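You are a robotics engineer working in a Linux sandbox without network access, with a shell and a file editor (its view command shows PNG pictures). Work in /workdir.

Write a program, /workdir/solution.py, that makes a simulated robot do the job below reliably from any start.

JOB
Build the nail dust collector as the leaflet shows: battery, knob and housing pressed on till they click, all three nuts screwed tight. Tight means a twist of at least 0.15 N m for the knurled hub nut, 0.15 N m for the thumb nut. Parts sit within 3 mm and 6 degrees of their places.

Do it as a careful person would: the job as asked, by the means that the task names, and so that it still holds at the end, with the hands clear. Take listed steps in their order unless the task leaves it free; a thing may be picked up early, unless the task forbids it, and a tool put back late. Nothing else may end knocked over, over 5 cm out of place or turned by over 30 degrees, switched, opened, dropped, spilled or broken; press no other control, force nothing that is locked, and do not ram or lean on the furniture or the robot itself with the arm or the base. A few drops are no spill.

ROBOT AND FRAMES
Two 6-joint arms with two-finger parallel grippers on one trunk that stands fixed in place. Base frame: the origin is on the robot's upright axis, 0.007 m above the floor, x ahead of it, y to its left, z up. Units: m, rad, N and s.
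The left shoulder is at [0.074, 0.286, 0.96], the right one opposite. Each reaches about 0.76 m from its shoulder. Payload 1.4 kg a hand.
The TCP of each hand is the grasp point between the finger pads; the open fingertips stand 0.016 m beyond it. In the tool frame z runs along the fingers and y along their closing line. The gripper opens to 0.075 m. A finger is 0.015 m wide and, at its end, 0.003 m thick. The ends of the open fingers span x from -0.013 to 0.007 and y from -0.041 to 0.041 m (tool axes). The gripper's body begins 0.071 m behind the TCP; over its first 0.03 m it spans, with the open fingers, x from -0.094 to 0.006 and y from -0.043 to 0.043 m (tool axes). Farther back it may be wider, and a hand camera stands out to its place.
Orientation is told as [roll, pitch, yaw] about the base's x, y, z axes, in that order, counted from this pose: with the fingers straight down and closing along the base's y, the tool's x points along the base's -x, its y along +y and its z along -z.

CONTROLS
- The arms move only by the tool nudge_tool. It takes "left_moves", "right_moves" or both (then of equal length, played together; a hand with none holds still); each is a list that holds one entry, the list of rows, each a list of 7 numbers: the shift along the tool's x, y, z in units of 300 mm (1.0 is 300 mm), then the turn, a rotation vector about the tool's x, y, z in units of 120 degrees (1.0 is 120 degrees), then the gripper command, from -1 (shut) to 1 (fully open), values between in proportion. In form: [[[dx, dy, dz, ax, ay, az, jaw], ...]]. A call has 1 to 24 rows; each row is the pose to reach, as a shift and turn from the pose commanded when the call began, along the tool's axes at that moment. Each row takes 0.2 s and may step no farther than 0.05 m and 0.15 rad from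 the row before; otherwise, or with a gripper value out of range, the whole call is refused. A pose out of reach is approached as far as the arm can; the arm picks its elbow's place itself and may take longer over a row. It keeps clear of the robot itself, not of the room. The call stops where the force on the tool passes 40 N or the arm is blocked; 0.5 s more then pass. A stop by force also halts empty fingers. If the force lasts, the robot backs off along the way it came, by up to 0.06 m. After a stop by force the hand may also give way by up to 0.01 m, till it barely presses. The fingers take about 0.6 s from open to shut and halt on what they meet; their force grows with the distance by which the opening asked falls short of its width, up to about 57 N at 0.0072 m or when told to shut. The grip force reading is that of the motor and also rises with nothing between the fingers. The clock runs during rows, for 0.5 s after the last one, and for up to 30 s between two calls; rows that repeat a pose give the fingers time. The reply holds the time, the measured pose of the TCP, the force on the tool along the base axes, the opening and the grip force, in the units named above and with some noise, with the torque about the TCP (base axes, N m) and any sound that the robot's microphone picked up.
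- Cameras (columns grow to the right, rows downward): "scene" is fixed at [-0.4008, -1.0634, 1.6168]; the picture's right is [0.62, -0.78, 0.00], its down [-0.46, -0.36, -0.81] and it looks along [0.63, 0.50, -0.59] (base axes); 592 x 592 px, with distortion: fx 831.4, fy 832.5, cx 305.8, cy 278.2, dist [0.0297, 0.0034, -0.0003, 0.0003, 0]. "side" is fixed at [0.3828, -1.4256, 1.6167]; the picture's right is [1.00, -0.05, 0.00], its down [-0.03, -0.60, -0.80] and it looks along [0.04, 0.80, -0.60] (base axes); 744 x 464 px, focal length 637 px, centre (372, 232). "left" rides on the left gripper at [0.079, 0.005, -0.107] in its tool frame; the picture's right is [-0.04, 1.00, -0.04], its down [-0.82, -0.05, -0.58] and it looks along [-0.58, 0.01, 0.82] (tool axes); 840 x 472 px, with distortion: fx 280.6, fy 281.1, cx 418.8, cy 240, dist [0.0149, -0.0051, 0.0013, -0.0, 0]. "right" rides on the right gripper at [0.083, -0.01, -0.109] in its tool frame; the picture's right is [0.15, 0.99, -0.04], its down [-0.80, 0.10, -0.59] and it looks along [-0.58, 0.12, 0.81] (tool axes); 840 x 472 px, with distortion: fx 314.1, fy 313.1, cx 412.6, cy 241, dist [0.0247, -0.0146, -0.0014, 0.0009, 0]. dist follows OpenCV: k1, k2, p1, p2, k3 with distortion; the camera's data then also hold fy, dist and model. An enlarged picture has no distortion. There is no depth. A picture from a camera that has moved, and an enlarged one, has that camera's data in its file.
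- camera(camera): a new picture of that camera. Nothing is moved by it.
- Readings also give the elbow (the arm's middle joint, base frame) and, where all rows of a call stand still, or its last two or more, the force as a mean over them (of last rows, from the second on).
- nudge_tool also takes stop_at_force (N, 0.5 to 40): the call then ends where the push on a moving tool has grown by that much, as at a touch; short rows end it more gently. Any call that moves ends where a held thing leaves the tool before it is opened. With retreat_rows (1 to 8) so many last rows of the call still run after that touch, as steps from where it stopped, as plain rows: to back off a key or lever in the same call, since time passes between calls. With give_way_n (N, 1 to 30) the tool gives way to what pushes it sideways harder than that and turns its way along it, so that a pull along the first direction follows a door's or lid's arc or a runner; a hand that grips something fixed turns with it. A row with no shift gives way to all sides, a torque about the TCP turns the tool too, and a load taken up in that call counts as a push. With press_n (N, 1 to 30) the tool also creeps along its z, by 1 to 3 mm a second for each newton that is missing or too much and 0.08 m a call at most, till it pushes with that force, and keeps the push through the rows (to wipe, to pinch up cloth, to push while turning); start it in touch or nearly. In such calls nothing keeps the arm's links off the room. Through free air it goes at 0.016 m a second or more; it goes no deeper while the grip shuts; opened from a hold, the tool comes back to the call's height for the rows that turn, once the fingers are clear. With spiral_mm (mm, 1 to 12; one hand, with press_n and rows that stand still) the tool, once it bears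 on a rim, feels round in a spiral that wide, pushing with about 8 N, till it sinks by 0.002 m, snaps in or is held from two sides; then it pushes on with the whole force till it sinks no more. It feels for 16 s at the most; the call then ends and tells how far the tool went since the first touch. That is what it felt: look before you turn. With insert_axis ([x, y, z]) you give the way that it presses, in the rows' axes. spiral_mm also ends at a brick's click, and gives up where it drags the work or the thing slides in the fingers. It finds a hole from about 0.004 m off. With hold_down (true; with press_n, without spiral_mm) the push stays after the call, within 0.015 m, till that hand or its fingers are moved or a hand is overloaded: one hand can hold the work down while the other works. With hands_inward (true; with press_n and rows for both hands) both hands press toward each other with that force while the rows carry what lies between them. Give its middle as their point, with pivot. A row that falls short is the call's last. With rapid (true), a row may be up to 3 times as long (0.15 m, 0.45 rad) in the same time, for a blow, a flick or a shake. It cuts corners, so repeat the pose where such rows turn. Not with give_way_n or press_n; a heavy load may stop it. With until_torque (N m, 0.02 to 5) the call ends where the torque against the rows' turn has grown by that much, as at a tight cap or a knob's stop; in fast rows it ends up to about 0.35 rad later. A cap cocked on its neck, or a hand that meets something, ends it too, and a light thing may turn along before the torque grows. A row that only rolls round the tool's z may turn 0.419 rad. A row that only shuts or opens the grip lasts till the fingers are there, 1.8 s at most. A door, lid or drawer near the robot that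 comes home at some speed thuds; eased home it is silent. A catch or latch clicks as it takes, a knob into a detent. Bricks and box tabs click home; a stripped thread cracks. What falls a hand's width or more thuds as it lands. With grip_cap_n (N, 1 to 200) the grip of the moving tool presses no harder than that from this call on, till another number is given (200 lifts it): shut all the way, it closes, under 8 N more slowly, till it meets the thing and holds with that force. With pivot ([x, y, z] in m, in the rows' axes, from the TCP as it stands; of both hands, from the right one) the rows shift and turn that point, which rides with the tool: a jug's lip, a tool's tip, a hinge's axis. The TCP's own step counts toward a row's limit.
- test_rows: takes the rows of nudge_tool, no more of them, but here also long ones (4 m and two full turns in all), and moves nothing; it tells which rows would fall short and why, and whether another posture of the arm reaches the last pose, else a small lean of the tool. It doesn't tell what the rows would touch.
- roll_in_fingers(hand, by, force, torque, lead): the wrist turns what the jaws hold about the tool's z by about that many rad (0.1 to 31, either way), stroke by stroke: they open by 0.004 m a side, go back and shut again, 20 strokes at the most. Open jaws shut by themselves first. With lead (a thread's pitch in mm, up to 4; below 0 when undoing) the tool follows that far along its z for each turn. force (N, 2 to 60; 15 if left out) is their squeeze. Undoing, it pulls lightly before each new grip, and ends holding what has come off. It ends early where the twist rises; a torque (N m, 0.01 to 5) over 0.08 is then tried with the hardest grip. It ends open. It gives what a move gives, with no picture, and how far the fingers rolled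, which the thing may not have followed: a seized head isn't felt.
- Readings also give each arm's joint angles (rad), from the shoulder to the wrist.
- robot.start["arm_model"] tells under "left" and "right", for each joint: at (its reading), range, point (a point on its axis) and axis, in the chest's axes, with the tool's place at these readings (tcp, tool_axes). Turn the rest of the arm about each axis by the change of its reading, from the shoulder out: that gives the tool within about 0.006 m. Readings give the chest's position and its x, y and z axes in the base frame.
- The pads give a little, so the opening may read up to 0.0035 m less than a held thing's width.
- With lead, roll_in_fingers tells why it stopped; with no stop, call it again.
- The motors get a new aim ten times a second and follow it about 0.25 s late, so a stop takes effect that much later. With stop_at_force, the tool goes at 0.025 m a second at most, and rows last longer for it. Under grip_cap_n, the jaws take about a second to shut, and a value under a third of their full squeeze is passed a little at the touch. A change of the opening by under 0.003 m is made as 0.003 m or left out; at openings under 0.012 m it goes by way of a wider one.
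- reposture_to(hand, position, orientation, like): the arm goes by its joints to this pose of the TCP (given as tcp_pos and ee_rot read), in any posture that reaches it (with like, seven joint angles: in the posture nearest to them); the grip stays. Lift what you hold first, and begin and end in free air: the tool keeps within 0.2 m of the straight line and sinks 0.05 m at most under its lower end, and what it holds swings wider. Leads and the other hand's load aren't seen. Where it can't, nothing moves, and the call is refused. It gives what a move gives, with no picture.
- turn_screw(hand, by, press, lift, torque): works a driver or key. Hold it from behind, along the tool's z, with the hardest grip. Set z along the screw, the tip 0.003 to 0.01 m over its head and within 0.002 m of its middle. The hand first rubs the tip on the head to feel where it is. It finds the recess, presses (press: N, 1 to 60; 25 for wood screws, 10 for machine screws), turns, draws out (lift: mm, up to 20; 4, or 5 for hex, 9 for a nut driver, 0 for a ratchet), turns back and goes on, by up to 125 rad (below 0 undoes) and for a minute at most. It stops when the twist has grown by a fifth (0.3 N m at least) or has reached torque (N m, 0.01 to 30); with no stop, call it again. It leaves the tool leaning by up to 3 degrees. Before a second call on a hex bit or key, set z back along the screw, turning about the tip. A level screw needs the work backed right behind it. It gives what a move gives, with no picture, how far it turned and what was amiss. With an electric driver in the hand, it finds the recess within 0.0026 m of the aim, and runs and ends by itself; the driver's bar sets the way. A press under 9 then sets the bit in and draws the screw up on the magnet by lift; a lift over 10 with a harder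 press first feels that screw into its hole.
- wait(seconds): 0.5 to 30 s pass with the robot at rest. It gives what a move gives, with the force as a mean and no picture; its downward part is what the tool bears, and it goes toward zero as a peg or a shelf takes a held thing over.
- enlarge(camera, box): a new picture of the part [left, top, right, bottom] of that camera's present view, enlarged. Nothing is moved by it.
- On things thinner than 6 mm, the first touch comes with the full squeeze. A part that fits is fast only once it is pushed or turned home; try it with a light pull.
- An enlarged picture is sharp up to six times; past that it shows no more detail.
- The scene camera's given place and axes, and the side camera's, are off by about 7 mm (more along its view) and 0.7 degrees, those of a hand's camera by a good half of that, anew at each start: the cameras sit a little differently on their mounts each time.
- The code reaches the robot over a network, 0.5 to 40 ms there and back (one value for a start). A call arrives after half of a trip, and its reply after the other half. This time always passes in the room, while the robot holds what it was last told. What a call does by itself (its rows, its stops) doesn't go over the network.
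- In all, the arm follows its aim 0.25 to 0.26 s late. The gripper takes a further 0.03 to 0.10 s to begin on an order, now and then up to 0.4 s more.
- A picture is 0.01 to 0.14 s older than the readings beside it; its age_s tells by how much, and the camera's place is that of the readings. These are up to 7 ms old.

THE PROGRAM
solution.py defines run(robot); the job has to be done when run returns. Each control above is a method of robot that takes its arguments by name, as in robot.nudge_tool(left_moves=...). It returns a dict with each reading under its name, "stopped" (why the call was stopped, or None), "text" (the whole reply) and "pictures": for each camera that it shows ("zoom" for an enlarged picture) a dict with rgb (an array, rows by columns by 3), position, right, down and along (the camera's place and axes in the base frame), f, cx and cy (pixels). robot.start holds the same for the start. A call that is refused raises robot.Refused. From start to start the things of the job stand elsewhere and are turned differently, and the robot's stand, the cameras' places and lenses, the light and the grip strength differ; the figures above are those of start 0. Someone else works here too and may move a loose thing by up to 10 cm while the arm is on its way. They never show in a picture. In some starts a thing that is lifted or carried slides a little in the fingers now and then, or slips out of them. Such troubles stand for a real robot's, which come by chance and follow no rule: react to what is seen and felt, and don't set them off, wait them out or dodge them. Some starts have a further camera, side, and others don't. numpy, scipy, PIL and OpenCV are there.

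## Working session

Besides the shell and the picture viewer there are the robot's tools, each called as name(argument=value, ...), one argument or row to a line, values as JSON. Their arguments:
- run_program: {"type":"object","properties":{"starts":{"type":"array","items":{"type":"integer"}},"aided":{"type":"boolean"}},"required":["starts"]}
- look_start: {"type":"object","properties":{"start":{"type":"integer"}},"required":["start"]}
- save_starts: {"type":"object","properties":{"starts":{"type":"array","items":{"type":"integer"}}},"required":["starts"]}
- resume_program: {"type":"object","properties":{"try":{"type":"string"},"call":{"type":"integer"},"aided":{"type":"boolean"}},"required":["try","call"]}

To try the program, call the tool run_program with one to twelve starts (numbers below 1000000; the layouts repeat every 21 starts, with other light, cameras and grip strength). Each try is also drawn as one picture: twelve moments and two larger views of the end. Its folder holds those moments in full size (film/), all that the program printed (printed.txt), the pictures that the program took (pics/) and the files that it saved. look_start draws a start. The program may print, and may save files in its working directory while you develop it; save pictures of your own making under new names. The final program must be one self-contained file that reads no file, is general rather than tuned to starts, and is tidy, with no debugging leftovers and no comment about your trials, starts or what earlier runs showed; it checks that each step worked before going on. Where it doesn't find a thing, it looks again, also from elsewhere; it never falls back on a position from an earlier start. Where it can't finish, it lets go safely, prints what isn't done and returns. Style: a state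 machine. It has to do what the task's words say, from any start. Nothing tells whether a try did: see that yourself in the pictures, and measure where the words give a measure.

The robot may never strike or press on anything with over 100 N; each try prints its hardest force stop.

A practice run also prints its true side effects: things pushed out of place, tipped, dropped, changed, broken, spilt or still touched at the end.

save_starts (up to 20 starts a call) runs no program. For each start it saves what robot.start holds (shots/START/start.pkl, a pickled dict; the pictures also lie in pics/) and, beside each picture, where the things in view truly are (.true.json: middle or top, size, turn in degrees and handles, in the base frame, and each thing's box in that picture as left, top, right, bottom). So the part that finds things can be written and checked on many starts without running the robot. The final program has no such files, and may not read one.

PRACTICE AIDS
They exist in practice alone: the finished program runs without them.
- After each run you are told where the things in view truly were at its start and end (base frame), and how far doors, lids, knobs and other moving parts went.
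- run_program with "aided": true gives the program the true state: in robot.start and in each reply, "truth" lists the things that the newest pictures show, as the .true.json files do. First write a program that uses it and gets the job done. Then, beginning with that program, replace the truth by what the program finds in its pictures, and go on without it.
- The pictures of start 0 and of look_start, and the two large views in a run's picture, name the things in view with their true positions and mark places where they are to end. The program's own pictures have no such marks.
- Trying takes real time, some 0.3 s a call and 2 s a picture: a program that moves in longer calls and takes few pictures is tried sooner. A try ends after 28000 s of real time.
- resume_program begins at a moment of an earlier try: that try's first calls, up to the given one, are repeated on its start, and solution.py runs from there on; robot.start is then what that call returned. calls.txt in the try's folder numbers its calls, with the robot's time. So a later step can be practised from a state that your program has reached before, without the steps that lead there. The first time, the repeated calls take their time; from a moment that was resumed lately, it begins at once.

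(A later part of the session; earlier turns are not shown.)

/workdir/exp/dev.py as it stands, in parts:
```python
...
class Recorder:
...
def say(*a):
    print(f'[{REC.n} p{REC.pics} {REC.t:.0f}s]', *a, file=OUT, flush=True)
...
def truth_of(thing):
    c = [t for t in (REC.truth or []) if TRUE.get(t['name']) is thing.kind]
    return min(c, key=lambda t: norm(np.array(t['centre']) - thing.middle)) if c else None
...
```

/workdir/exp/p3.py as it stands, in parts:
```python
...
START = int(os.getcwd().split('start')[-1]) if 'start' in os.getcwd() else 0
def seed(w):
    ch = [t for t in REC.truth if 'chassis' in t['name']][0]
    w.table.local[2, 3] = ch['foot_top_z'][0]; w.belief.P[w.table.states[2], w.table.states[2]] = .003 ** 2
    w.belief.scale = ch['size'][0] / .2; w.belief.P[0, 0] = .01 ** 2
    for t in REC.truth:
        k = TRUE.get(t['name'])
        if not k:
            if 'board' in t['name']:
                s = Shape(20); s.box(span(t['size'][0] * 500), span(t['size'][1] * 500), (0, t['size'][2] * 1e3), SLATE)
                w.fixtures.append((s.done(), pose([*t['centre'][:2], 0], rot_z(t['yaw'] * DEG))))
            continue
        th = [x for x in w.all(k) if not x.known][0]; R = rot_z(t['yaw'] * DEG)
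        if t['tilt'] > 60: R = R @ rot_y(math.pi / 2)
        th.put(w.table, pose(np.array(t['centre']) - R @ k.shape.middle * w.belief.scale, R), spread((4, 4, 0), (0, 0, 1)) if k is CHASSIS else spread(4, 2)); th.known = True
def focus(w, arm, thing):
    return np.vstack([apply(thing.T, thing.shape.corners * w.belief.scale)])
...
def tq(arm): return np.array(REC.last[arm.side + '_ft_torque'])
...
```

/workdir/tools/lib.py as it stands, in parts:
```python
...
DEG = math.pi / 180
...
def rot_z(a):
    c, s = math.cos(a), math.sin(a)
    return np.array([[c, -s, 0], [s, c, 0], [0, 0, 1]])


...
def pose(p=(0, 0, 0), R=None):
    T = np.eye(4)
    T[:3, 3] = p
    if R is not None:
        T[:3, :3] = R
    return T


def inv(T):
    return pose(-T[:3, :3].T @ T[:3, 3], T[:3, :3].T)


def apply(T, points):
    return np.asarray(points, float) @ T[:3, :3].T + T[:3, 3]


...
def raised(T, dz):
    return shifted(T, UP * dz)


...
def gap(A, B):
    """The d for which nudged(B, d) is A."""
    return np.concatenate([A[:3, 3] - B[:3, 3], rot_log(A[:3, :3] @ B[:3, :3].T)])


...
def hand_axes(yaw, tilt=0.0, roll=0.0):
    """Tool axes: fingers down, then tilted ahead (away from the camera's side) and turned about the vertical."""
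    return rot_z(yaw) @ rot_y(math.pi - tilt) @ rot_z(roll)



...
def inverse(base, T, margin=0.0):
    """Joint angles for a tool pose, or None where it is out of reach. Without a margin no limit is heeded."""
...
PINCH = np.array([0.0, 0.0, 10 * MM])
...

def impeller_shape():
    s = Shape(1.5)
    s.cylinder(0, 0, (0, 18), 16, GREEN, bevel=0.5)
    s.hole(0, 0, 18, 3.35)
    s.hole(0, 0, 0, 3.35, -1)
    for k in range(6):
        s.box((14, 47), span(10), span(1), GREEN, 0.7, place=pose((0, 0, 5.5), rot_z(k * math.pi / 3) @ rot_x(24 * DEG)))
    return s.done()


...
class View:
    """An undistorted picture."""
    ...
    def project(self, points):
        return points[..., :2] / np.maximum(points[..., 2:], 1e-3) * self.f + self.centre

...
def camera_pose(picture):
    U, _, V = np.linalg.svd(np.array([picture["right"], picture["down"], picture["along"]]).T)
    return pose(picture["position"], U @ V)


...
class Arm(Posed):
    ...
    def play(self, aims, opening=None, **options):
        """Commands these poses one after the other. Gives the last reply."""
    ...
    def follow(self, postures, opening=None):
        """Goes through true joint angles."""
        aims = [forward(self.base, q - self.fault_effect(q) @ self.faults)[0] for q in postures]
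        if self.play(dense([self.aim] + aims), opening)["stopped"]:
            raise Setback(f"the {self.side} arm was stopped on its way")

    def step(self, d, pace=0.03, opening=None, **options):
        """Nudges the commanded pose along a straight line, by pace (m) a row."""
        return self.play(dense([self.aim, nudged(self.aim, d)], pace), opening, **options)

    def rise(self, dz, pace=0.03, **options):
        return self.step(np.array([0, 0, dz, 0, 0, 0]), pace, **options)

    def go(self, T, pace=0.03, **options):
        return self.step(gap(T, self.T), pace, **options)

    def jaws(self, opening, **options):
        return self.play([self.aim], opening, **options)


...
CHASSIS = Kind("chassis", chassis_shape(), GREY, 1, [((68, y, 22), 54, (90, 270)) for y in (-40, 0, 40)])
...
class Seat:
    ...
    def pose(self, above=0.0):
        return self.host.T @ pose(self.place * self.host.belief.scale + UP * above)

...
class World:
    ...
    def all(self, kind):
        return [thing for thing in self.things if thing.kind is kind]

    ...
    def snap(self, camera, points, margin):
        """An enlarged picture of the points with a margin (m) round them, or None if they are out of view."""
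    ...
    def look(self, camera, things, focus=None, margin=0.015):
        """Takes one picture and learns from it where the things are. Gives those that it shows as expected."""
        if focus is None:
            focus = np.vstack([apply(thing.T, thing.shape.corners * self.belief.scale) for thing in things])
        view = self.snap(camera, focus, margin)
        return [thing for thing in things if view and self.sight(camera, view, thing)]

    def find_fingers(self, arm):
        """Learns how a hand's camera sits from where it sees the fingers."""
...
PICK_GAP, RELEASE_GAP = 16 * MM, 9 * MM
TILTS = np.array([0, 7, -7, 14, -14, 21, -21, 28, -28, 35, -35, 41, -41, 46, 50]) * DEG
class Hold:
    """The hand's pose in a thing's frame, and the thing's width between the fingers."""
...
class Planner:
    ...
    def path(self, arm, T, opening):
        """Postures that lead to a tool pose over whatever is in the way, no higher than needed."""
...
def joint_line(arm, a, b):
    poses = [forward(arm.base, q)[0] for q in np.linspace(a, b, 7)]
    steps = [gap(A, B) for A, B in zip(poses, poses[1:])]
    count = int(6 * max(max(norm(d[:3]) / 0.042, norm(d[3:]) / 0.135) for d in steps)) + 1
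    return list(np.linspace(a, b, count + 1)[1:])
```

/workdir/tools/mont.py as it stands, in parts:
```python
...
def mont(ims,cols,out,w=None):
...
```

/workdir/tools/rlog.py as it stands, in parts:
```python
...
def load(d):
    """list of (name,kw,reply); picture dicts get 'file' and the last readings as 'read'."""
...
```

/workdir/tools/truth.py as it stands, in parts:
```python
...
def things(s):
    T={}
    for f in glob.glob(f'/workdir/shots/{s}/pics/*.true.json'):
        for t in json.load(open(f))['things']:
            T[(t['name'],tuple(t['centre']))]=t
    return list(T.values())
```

View /workdir/start0/pics/000_scene.png

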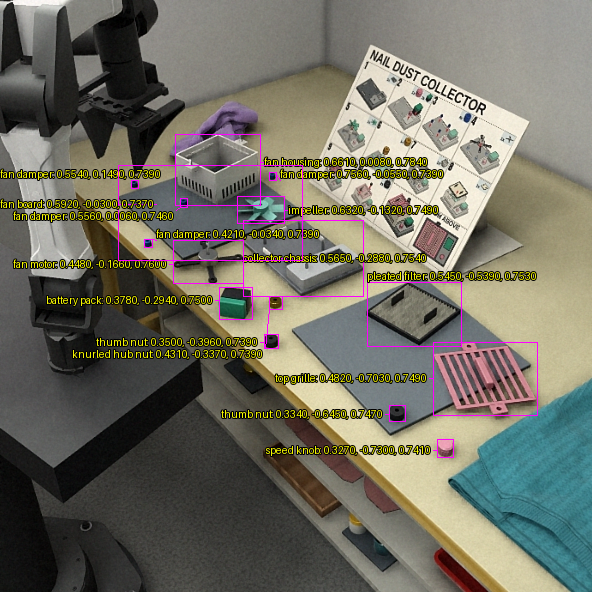

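```bash
cd /workdir && ls runs | tr '\n' ' '; du -sh runs; ls runs/012_start33 runs/012_start33/film | head -30; cat tools/mont.py tools/truth.py tools/rlog.py; python tools/mont.py /tmp/m.png 2 700 shots/12/pics/*scene.png shots/12/pics/*left.png $(ls runs/012_start33/film/*.png | tail -2)
```

```text
004_start0 007_start13 007_start3 007_start4 008_start12 008_start16 008_start19 008_start2 009_start12 009_start4 010_start12 010_start13 010_start19 010_start4 011_start25 011_start29 011_start33 011_start34 011_start40 011_start46 011_start54 012_start33 012_start40 012_start54 012_start75 012_start82 012_start96 1.1G	runs
runs/012_start33:
calls.txt
film
film.png
fits.pkl
log.pkl
my.txt
pics
printed.txt
solution.py

runs/012_start33/film:
00_0s.png
01_0s.png
02_0s.png
03_0s.png
04_0s.png
05_0s.png
06_4s.png
07_4s.png
08_4s.png
09_4s.png
10_4s.png
11_4s.png
import sys,cv2,numpy as np
def mont(ims,cols,out,w=None):
    ims=[cv2.imread(i) if isinstance(i,str) else i for i in ims]
    if w: ims=[cv2.resize(i,(w,int(i.shape[0]*w/i.shape[1])),interpolation=cv2.INTER_AREA if w<i.shape[1] else cv2.INTER_CUBIC) for i in ims]
    W=max(i.shape[1] for i in ims)
    rows=[]
    for k in range(0,len(ims),cols):
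        L=ims[k:k+cols]; H=max(i.shape[0] for i in L)
        R=np.zeros((H,W*cols,3),np.uint8)
        for j,i in enumerate(L): R[:i.shape[0],j*W:j*W+i.shape[1]]=i
        rows.append(R)
    cv2.imwrite(out,np.vstack(rows))
if __name__=='__main__':
    mont(sys.argv[4:],int(sys.argv[2]),sys.argv[1],int(sys.argv[3]) or None)
import json,glob
def things(s):
    T={}
    for f in glob.glob(f'/workdir/shots/{s}/pics/*.true.json'):
        for t in json.load(open(f))['things']:
            T[(t['name'],tuple(t['centre']))]=t
    return list(T.values())
import pickle,glob,cv2,numpy as np,os
def load(d):
    """list of (name,kw,reply); picture dicts get 'file' and the last readings as 'read'."""
    if not os.path.isdir(d): d='/workdir/runs/'+d
    L=[];f=open(d+'/log.pkl','rb')
    while 1:
        try:L.append(pickle.load(f))
        except Exception:break
    files=[x for x in sorted(glob.glob(d+'/pics/*.png'),key=lambda x:int(os.path.basename(x).split('_')[0]))]
    first=[x for x in files if os.path.basename(x).startswith('000_')]; files=[x for x in files if x not in first]
    n=sum(len(r['pictures']) for _,_,r in L[1:])
    files=files[max(0,len(files)-n):]
    k=0;last=L[0][2]
    for i,(n,kw,r) in enumerate(L):
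        if 'time' in r: last=r
        for c,p in r['pictures'].items():
            if i==0: p['file']=d+f'/pics/000_{c}.png'; p['cam']=c
            else: p['file']=files[k] if k<len(files) else None;k+=1; p['cam']=kw.get('camera',c)
            p['read']=last; p['i']=i
    return L
def pic(L,i): return list(L[i][2]['pictures'].values())[0]
def byname(d):
    D={}
    for l in open('/workdir/runs/'+d+('/my.txt' if os.path.exists('/workdir/runs/'+d+'/my.txt') else '/printed.txt')):
        w=l.split('[')[0].split()
        if w and w[0].isdigit(): D.setdefault(' '.join(w[1:]) if '[' in l else w[1],[]).append(int(w[0]))
    return D
```

View /tmp/m.png

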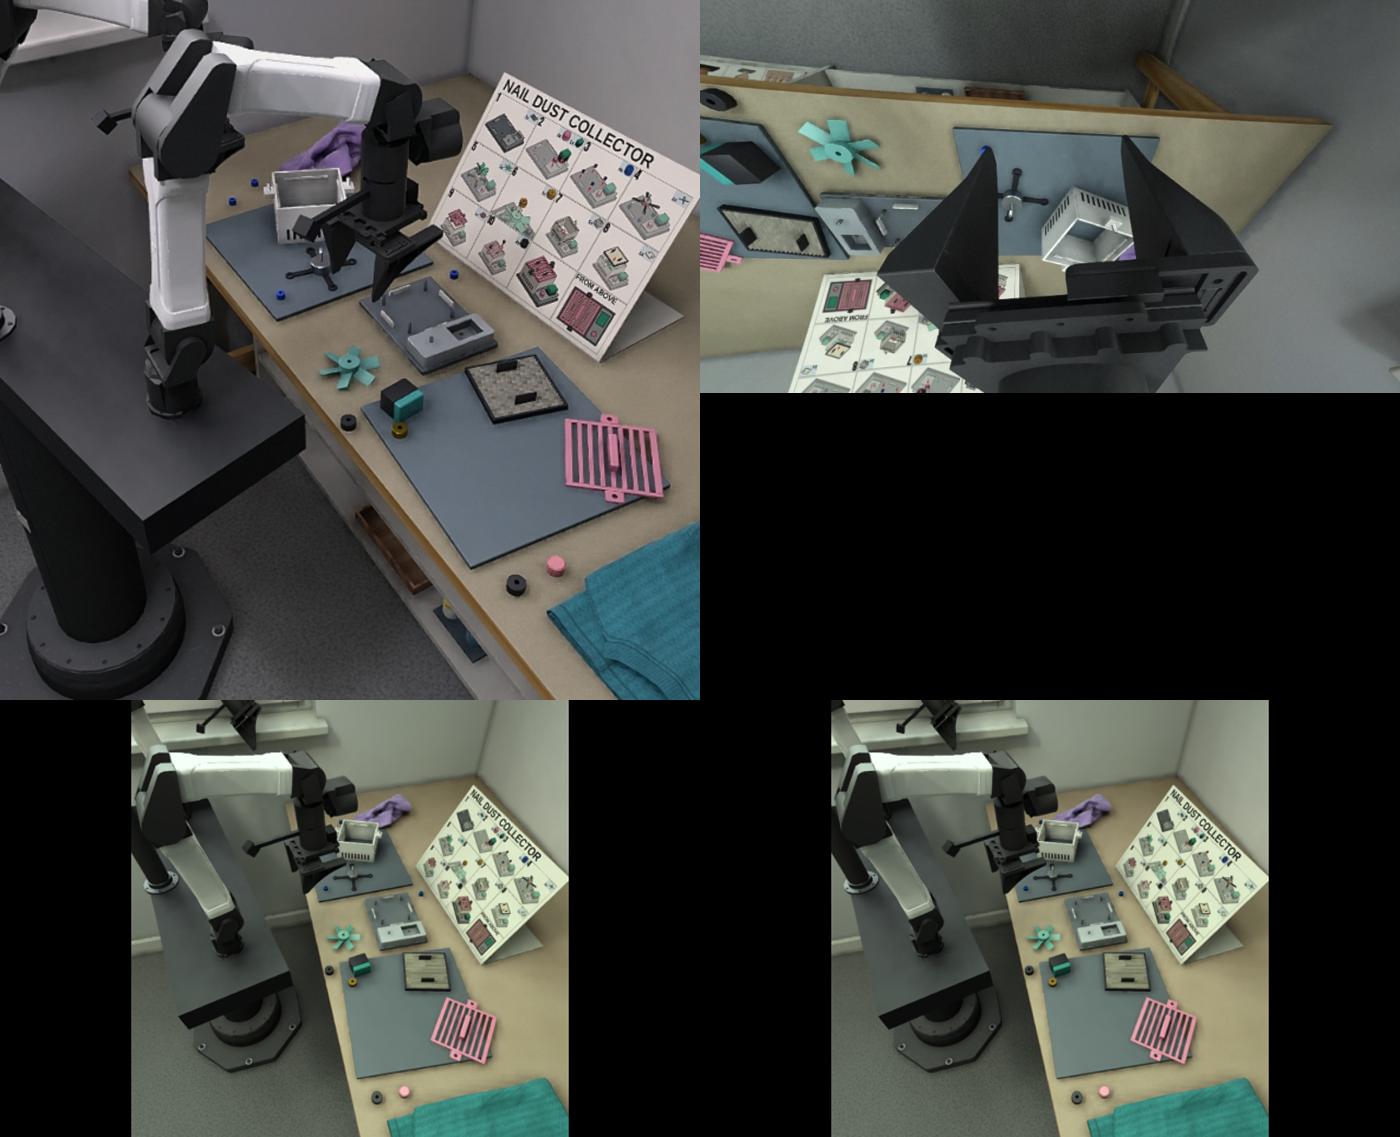

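```bash
cd /workdir && export OMP_NUM_THREADS=1 && cat > /tmp/o.py <<'E'
import sys; sys.path.insert(0,'tools')
from lib import *; from truth import things; import pickle; from mont import mont
np.set_printoptions(precision=3,suppress=True,linewidth=200)
ims=[]
print({t['name'] for s in range(21) for t in things(s)})
for s in range(21):
    T=things(s); ch=[t for t in T if 'chassis' in t['name']][0]; lf=[t for t in T if 'leaf' in t['name']]
    st=pickle.load(open(f'shots/{s}/start.pkl','rb')); z=ch['foot_top_z'][0]
    P=[t for t in T if any(k in t['name'] for k in('damper','housing','motor','impeller'))]
    m=max(P,key=lambda t:t['centre'][1])
    print(s,'ch',ch['centre'][:2],ch['yaw'],'leaf',lf and (lf[0]['centre'],lf[0]['yaw']),'leftmost',m['name'],m['centre'][:2],'Ltcp',st['left_tcp_pos'], [ (t['yaw']) for t in T if 'board' in t['name']])
    X,Y=np.meshgrid(np.linspace(1.2,0,240),np.linspace(1,-1,400),indexing='ij'); G=np.stack([X,Y,X*0+z],-1)
    p=st['pictures']['scene']; v=View(p); uv=v.project(apply(inv(camera_pose(p)),G))
    im=cv2.remap(p['rgb'][...,::-1],uv.astype(np.float32),None,cv2.INTER_LINEAR)
    for y in (.3,.5,-.3): cv2.line(im,(int((1-y)*200),0),(int((1-y)*200),240),(0,0,255))
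    cv2.putText(im,str(s),(360,230),0,.7,(0,255,255),2); ims.append(im)
mont(ims,4,'/tmp/m.png')
E
python /tmp/o.py
```

```text
{'collector chassis', 'knurled hub nut', 'thumb nut', 'filter board', 'impeller', 'fan motor', 'speed knob', 'fan damper', 'fan housing', 'fan board', 'top grille', 'battery pack', 'pleated filter'}
0 ch [0.565, -0.288] -107.0 leaf [] leftmost fan damper [0.554, 0.149] Ltcp [0.2714, 0.0336, 0.9827] [-106.0]
1 ch [0.595, -0.165] -85.0 leaf [] leftmost fan damper [0.469, 0.363] Ltcp [0.3221, 0.0899, 0.9711] [-84.0]
2 ch [0.498, -0.21] -99.0 leaf [] leftmost fan housing [0.588, 0.146] Ltcp [0.2716, 0.0331, 0.9659] [-101.0]
3 ch [0.487, -0.101] -106.0 leaf [] leftmost fan damper [0.426, 0.407] Ltcp [0.3154, 0.1099, 0.9936] [-100.0]
4 ch [0.467, -0.175] -81.0 leaf [] leftmost fan damper [0.321, 0.248] Ltcp [0.2639, 0.0738, 0.9938] [-82.0]
5 ch [0.502, -0.073] -97.0 leaf [] leftmost fan damper [0.537, 0.378] Ltcp [0.3, 0.1463, 0.9687] [-96.0]
6 ch [0.532, -0.125] -98.0 leaf [] leftmost fan housing [0.684, 0.187] Ltcp [0.3161, 0.1106, 0.9716] [-98.0]
7 ch [0.562, -0.171] -90.0 leaf [] leftmost fan damper [0.379, 0.244] Ltcp [0.2507, 0.1071, 1.0181] [-96.0]
8 ch [0.458, -0.297] -100.0 leaf [] leftmost fan motor [0.442, 0.207] Ltcp [0.2739, 0.0039, 0.9944] [-108.0]
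9 ch [0.535, -0.074] -88.0 leaf [] leftmost fan damper [0.479, 0.384] Ltcp [0.3437, 0.1933, 0.9614] [-93.0]
10 ch [0.561, -0.099] -79.0 leaf [] leftmost fan housing [0.506, 0.247] Ltcp [0.2978, 0.15, 0.9706] [-75.0]
11 ch [0.573, -0.085] -83.0 leaf [] leftmost fan damper [0.392, 0.309] Ltcp [0.3053, 0.1354, 0.9885] [-80.0]
12 ch [0.506, -0.332] -105.0 leaf [] leftmost fan damper [0.578, 0.182] Ltcp [0.2724, -0.021, 0.9653] [-108.0]
13 ch [0.508, -0.253] -107.0 leaf [] leftmost fan housing [0.6, 0.081] Ltcp [0.3058, 0.3779, 0.9538] [-89.0]
14 ch [0.577, -0.194] -98.0 leaf [] leftmost fan damper [0.539, 0.193] Ltcp [0.2633, 0.0694, 0.9701] [-96.0]
15 ch [0.5, 0.011] -85.0 leaf [] leftmost fan housing [0.509, 0.329] Ltcp [0.2985, 0.2584, 1.0088] [-90.0]
16 ch [0.495, -0.274] -93.0 leaf [] leftmost fan damper [0.551, 0.2] Ltcp [0.2691, 0.0466, 0.9609] [-90.0]
17 ch [0.528, -0.163] -99.0 leaf [] leftmost fan damper [0.496, 0.32] Ltcp [0.2659, 0.0635, 0.9681] [-95.0]
18 ch [0.609, -0.087] -97.0 leaf [] leftmost fan housing [0.566, 0.243] Ltcp [0.2569, 0.4671, 0.9556] [-90.0]
19 ch [0.507, -0.207] -93.0 leaf [] leftmost fan damper [0.52, 0.247] Ltcp [0.2684, 0.0556, 0.9532] [-94.0]
20 ch [0.535, -0.209] -85.0 leaf [] leftmost fan damper [0.58, 0.251] Ltcp [0.2785, 0.4326, 0.989] [-95.0]
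```

View /tmp/m.png

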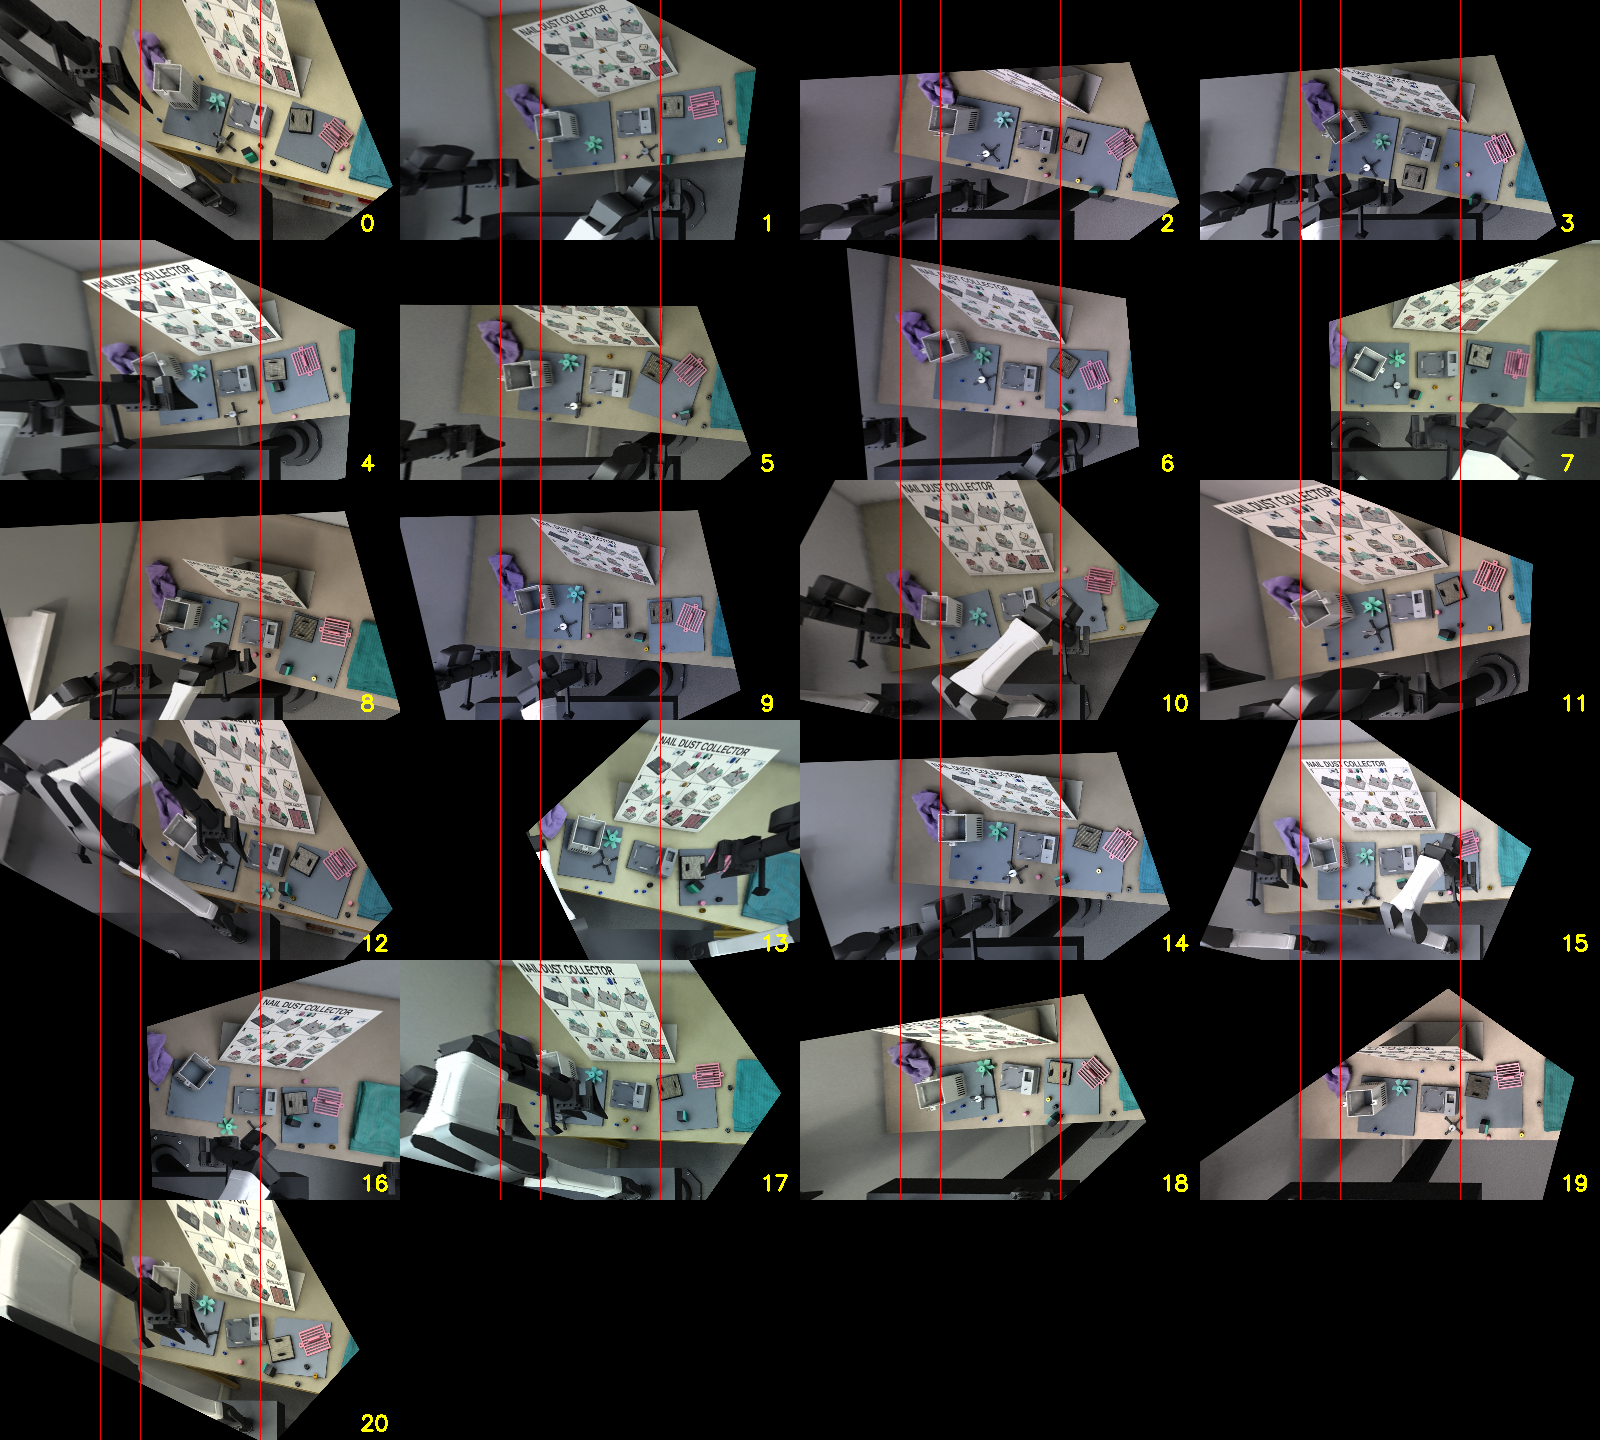

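```bash
cd /workdir && export OMP_NUM_THREADS=1 && cat > /tmp/r.py <<'E'
import sys; sys.path.insert(0,'tools')
from lib import *
base=np.array([.06,-.3,.96])
for z in (.81,.84):
  for r in (.44,.47,.49,.51,.53,.55,.57,.6,.63,.66):
    out=[]
    for tilt in (0,5,10,15,20,25,30,35,40,45):
        best=run=0
        for y in np.arange(-130,131,5):
            R=hand_axes(y*DEG,tilt*DEG); T=pose(np.array([.06+r,-.3,z])-R@PINCH,R)
            ok=inverse(base,T,.06) is not None; run=run+5 if ok else 0; best=max(best,run)
        out.append(best)
    print(z,r,out)
E
python /tmp/r.py
```

```text
0.81 0.44 [235, 235, 235, 225, 225, 215, 215, 205, 195, 195]
0.81 0.47 [235, 235, 235, 225, 225, 215, 215, 205, 195, 195]
0.81 0.49 [75, 235, 235, 225, 225, 215, 205, 195, 185, 185]
0.81 0.51 [45, 60, 235, 225, 205, 195, 185, 185, 175, 175]
0.81 0.53 [15, 5, 0, 135, 155, 165, 165, 165, 165, 165]
0.81 0.55 [0, 0, 0, 0, 105, 125, 135, 145, 145, 155]
0.81 0.57 [0, 0, 0, 0, 0, 85, 115, 125, 135, 135]
0.81 0.6 [0, 0, 0, 0, 0, 0, 65, 95, 105, 115]
0.81 0.63 [0, 0, 0, 0, 0, 0, 0, 35, 75, 85]
0.81 0.66 [0, 0, 0, 0, 0, 0, 0, 0, 0, 55]
0.84 0.44 [235, 235, 235, 225, 225, 215, 215, 205, 195, 195]
0.84 0.47 [235, 235, 235, 225, 225, 215, 205, 195, 195, 185]
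0.84 0.49 [60, 235, 235, 225, 215, 195, 195, 185, 185, 175]
0.84 0.51 [35, 40, 215, 185, 185, 175, 175, 175, 175, 165]
0.84 0.53 [5, 0, 0, 95, 135, 155, 155, 155, 155, 155]
0.84 0.55 [0, 0, 0, 0, 75, 115, 135, 135, 145, 145]
0.84 0.57 [0, 0, 0, 0, 0, 75, 105, 115, 125, 135]
0.84 0.6 [0, 0, 0, 0, 0, 0, 45, 85, 105, 115]
0.84 0.63 [0, 0, 0, 0, 0, 0, 0, 0, 65, 85]
0.84 0.66 [0, 0, 0, 0, 0, 0, 0, 0, 0, 45]
```

```bash
cd /workdir && rm -rf runs/007* runs/009* runs/010* && sed -n '1,/^SQ = /p' exp/p3.py > exp/seed.py && cat > exp/s1.py <<'E'

def tiles(robot, cam, n):
    W, H = cam.whole.size
    robot.enlarge(camera=cam.name, box=[0, 0, int(W), int(H)])
    for j in range(n):
        for i in range(n):
            robot.enlarge(camera=cam.name, box=[int(W * i / n), int(H * j / n), int(math.ceil(W * (i + 1) / n)), int(math.ceil(H * (j + 1) / n))])
def spot(arm, swing, r, z, tilt):
    a = swing * DEG * arm.sign
    return pose(arm.base + rot_z(a) @ (r, 0, z), hand_axes(a, tilt * DEG))
def run(robot):
    robot = Recorder(robot); w = World(robot); pl = Planner(w)
    for arm, swing, r, z, tilt in [(w.right, -25, .28, .1, 15), (w.left, 45, .3, .1, 15), (w.left, 15, .28, .1, 15), (w.left, 8, .18, .08, 15), (w.right, 10, .26, .1, 15), (w.right, 45, .3, .1, 15), (w.right, -30, .18, .08, 15)]:
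        arm.follow(joint_line(arm, arm.true_q, inverse(arm.base, spot(arm, swing, r, z, tilt))), .075); arm.play([arm.aim] * 2)
        say('pose', arm.side, swing, arm.q * 10, gap(arm.aim, arm.reading) * 1e3, arm.force)
        tiles(robot, arm.camera, 3 if r > .2 else 0)
    for cam in w.fixed: tiles(robot, cam, 3)
    if START % 21 in (13, 17):
        REC.truth = list({(t['name'], tuple(t['centre'])): t for t in robot.start['truth']}.values()); seed(w); arm = w.right; ch = w.all(CHASSIS)[0]; c = []
        for g in CHASSIS.grips:
            for tilt in TILTS:
                h = Hold(ch, g, tilt); c.append((pl.best(arm, ch, h, [ch.T], PICK_GAP, .04, 99)[0], h))
        cost, h = min(c, key=lambda x: x[0]); say('drag', cost, h.tilt); w.find_fingers(arm)
        arm.follow(pl.path(arm, raised(ch.T @ h.G, .08), .07), .07)
        for dz in (.04, .02, 0): w.look(arm.camera, [ch]); arm.go(raised(ch.T @ h.G, dz))
        arm.jaws(0); d = -ch.T[:3, 1]
        for k in range(5): arm.step(np.r_[d * .025, 0, 0, 0], .005); w.snap(arm.camera, focus(w, arm, ch), 0); say('dragged', arm.force, tq(arm).tolist(), gap(arm.aim, arm.reading) * 1e3, truth_of(ch))
        arm.step(gap(arm.reading, arm.aim) * .8); arm.jaws(.07); arm.rise(.05)
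E
./b exp/dev.py exp/seed.py exp/s1.py && export OMP_NUM_THREADS=1 && python - <<'E'
import sys; sys.path.insert(0,'/workdir/tools')
from lib import *; from truth import things
b=np.array([.06,-.3,.96])
for r,z,t in [(.28,.1,15),(.3,.1,15),(.26,.1,15),(.18,.08,15)]: print(inverse(b,pose(b+(r,0,z),hand_axes(0,t*DEG)),None).round(2))
print(sorted({(t['name'],t['tilt']) for s in range(21) for t in things(s) if t['tilt']>3}))
E
```

```text
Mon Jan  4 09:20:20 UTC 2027
[ 0.    0.    1.49  1.39 -0.    0.  ]
[ 0.    0.08  1.41  1.39 -0.    0.  ]
[ 0.   -0.07  1.56  1.39 -0.    0.  ]
[ 0.   -0.39  1.88  1.39 -0.    0.  ]
[('battery pack', 77), ('battery pack', 83), ('battery pack', 89), ('battery pack', 90), ('battery pack', 94), ('battery pack', 103), ('fan damper', 90), ('fan motor', 5), ('fan motor', 6), ('thumb nut', 37), ('top grille', 5)]
```

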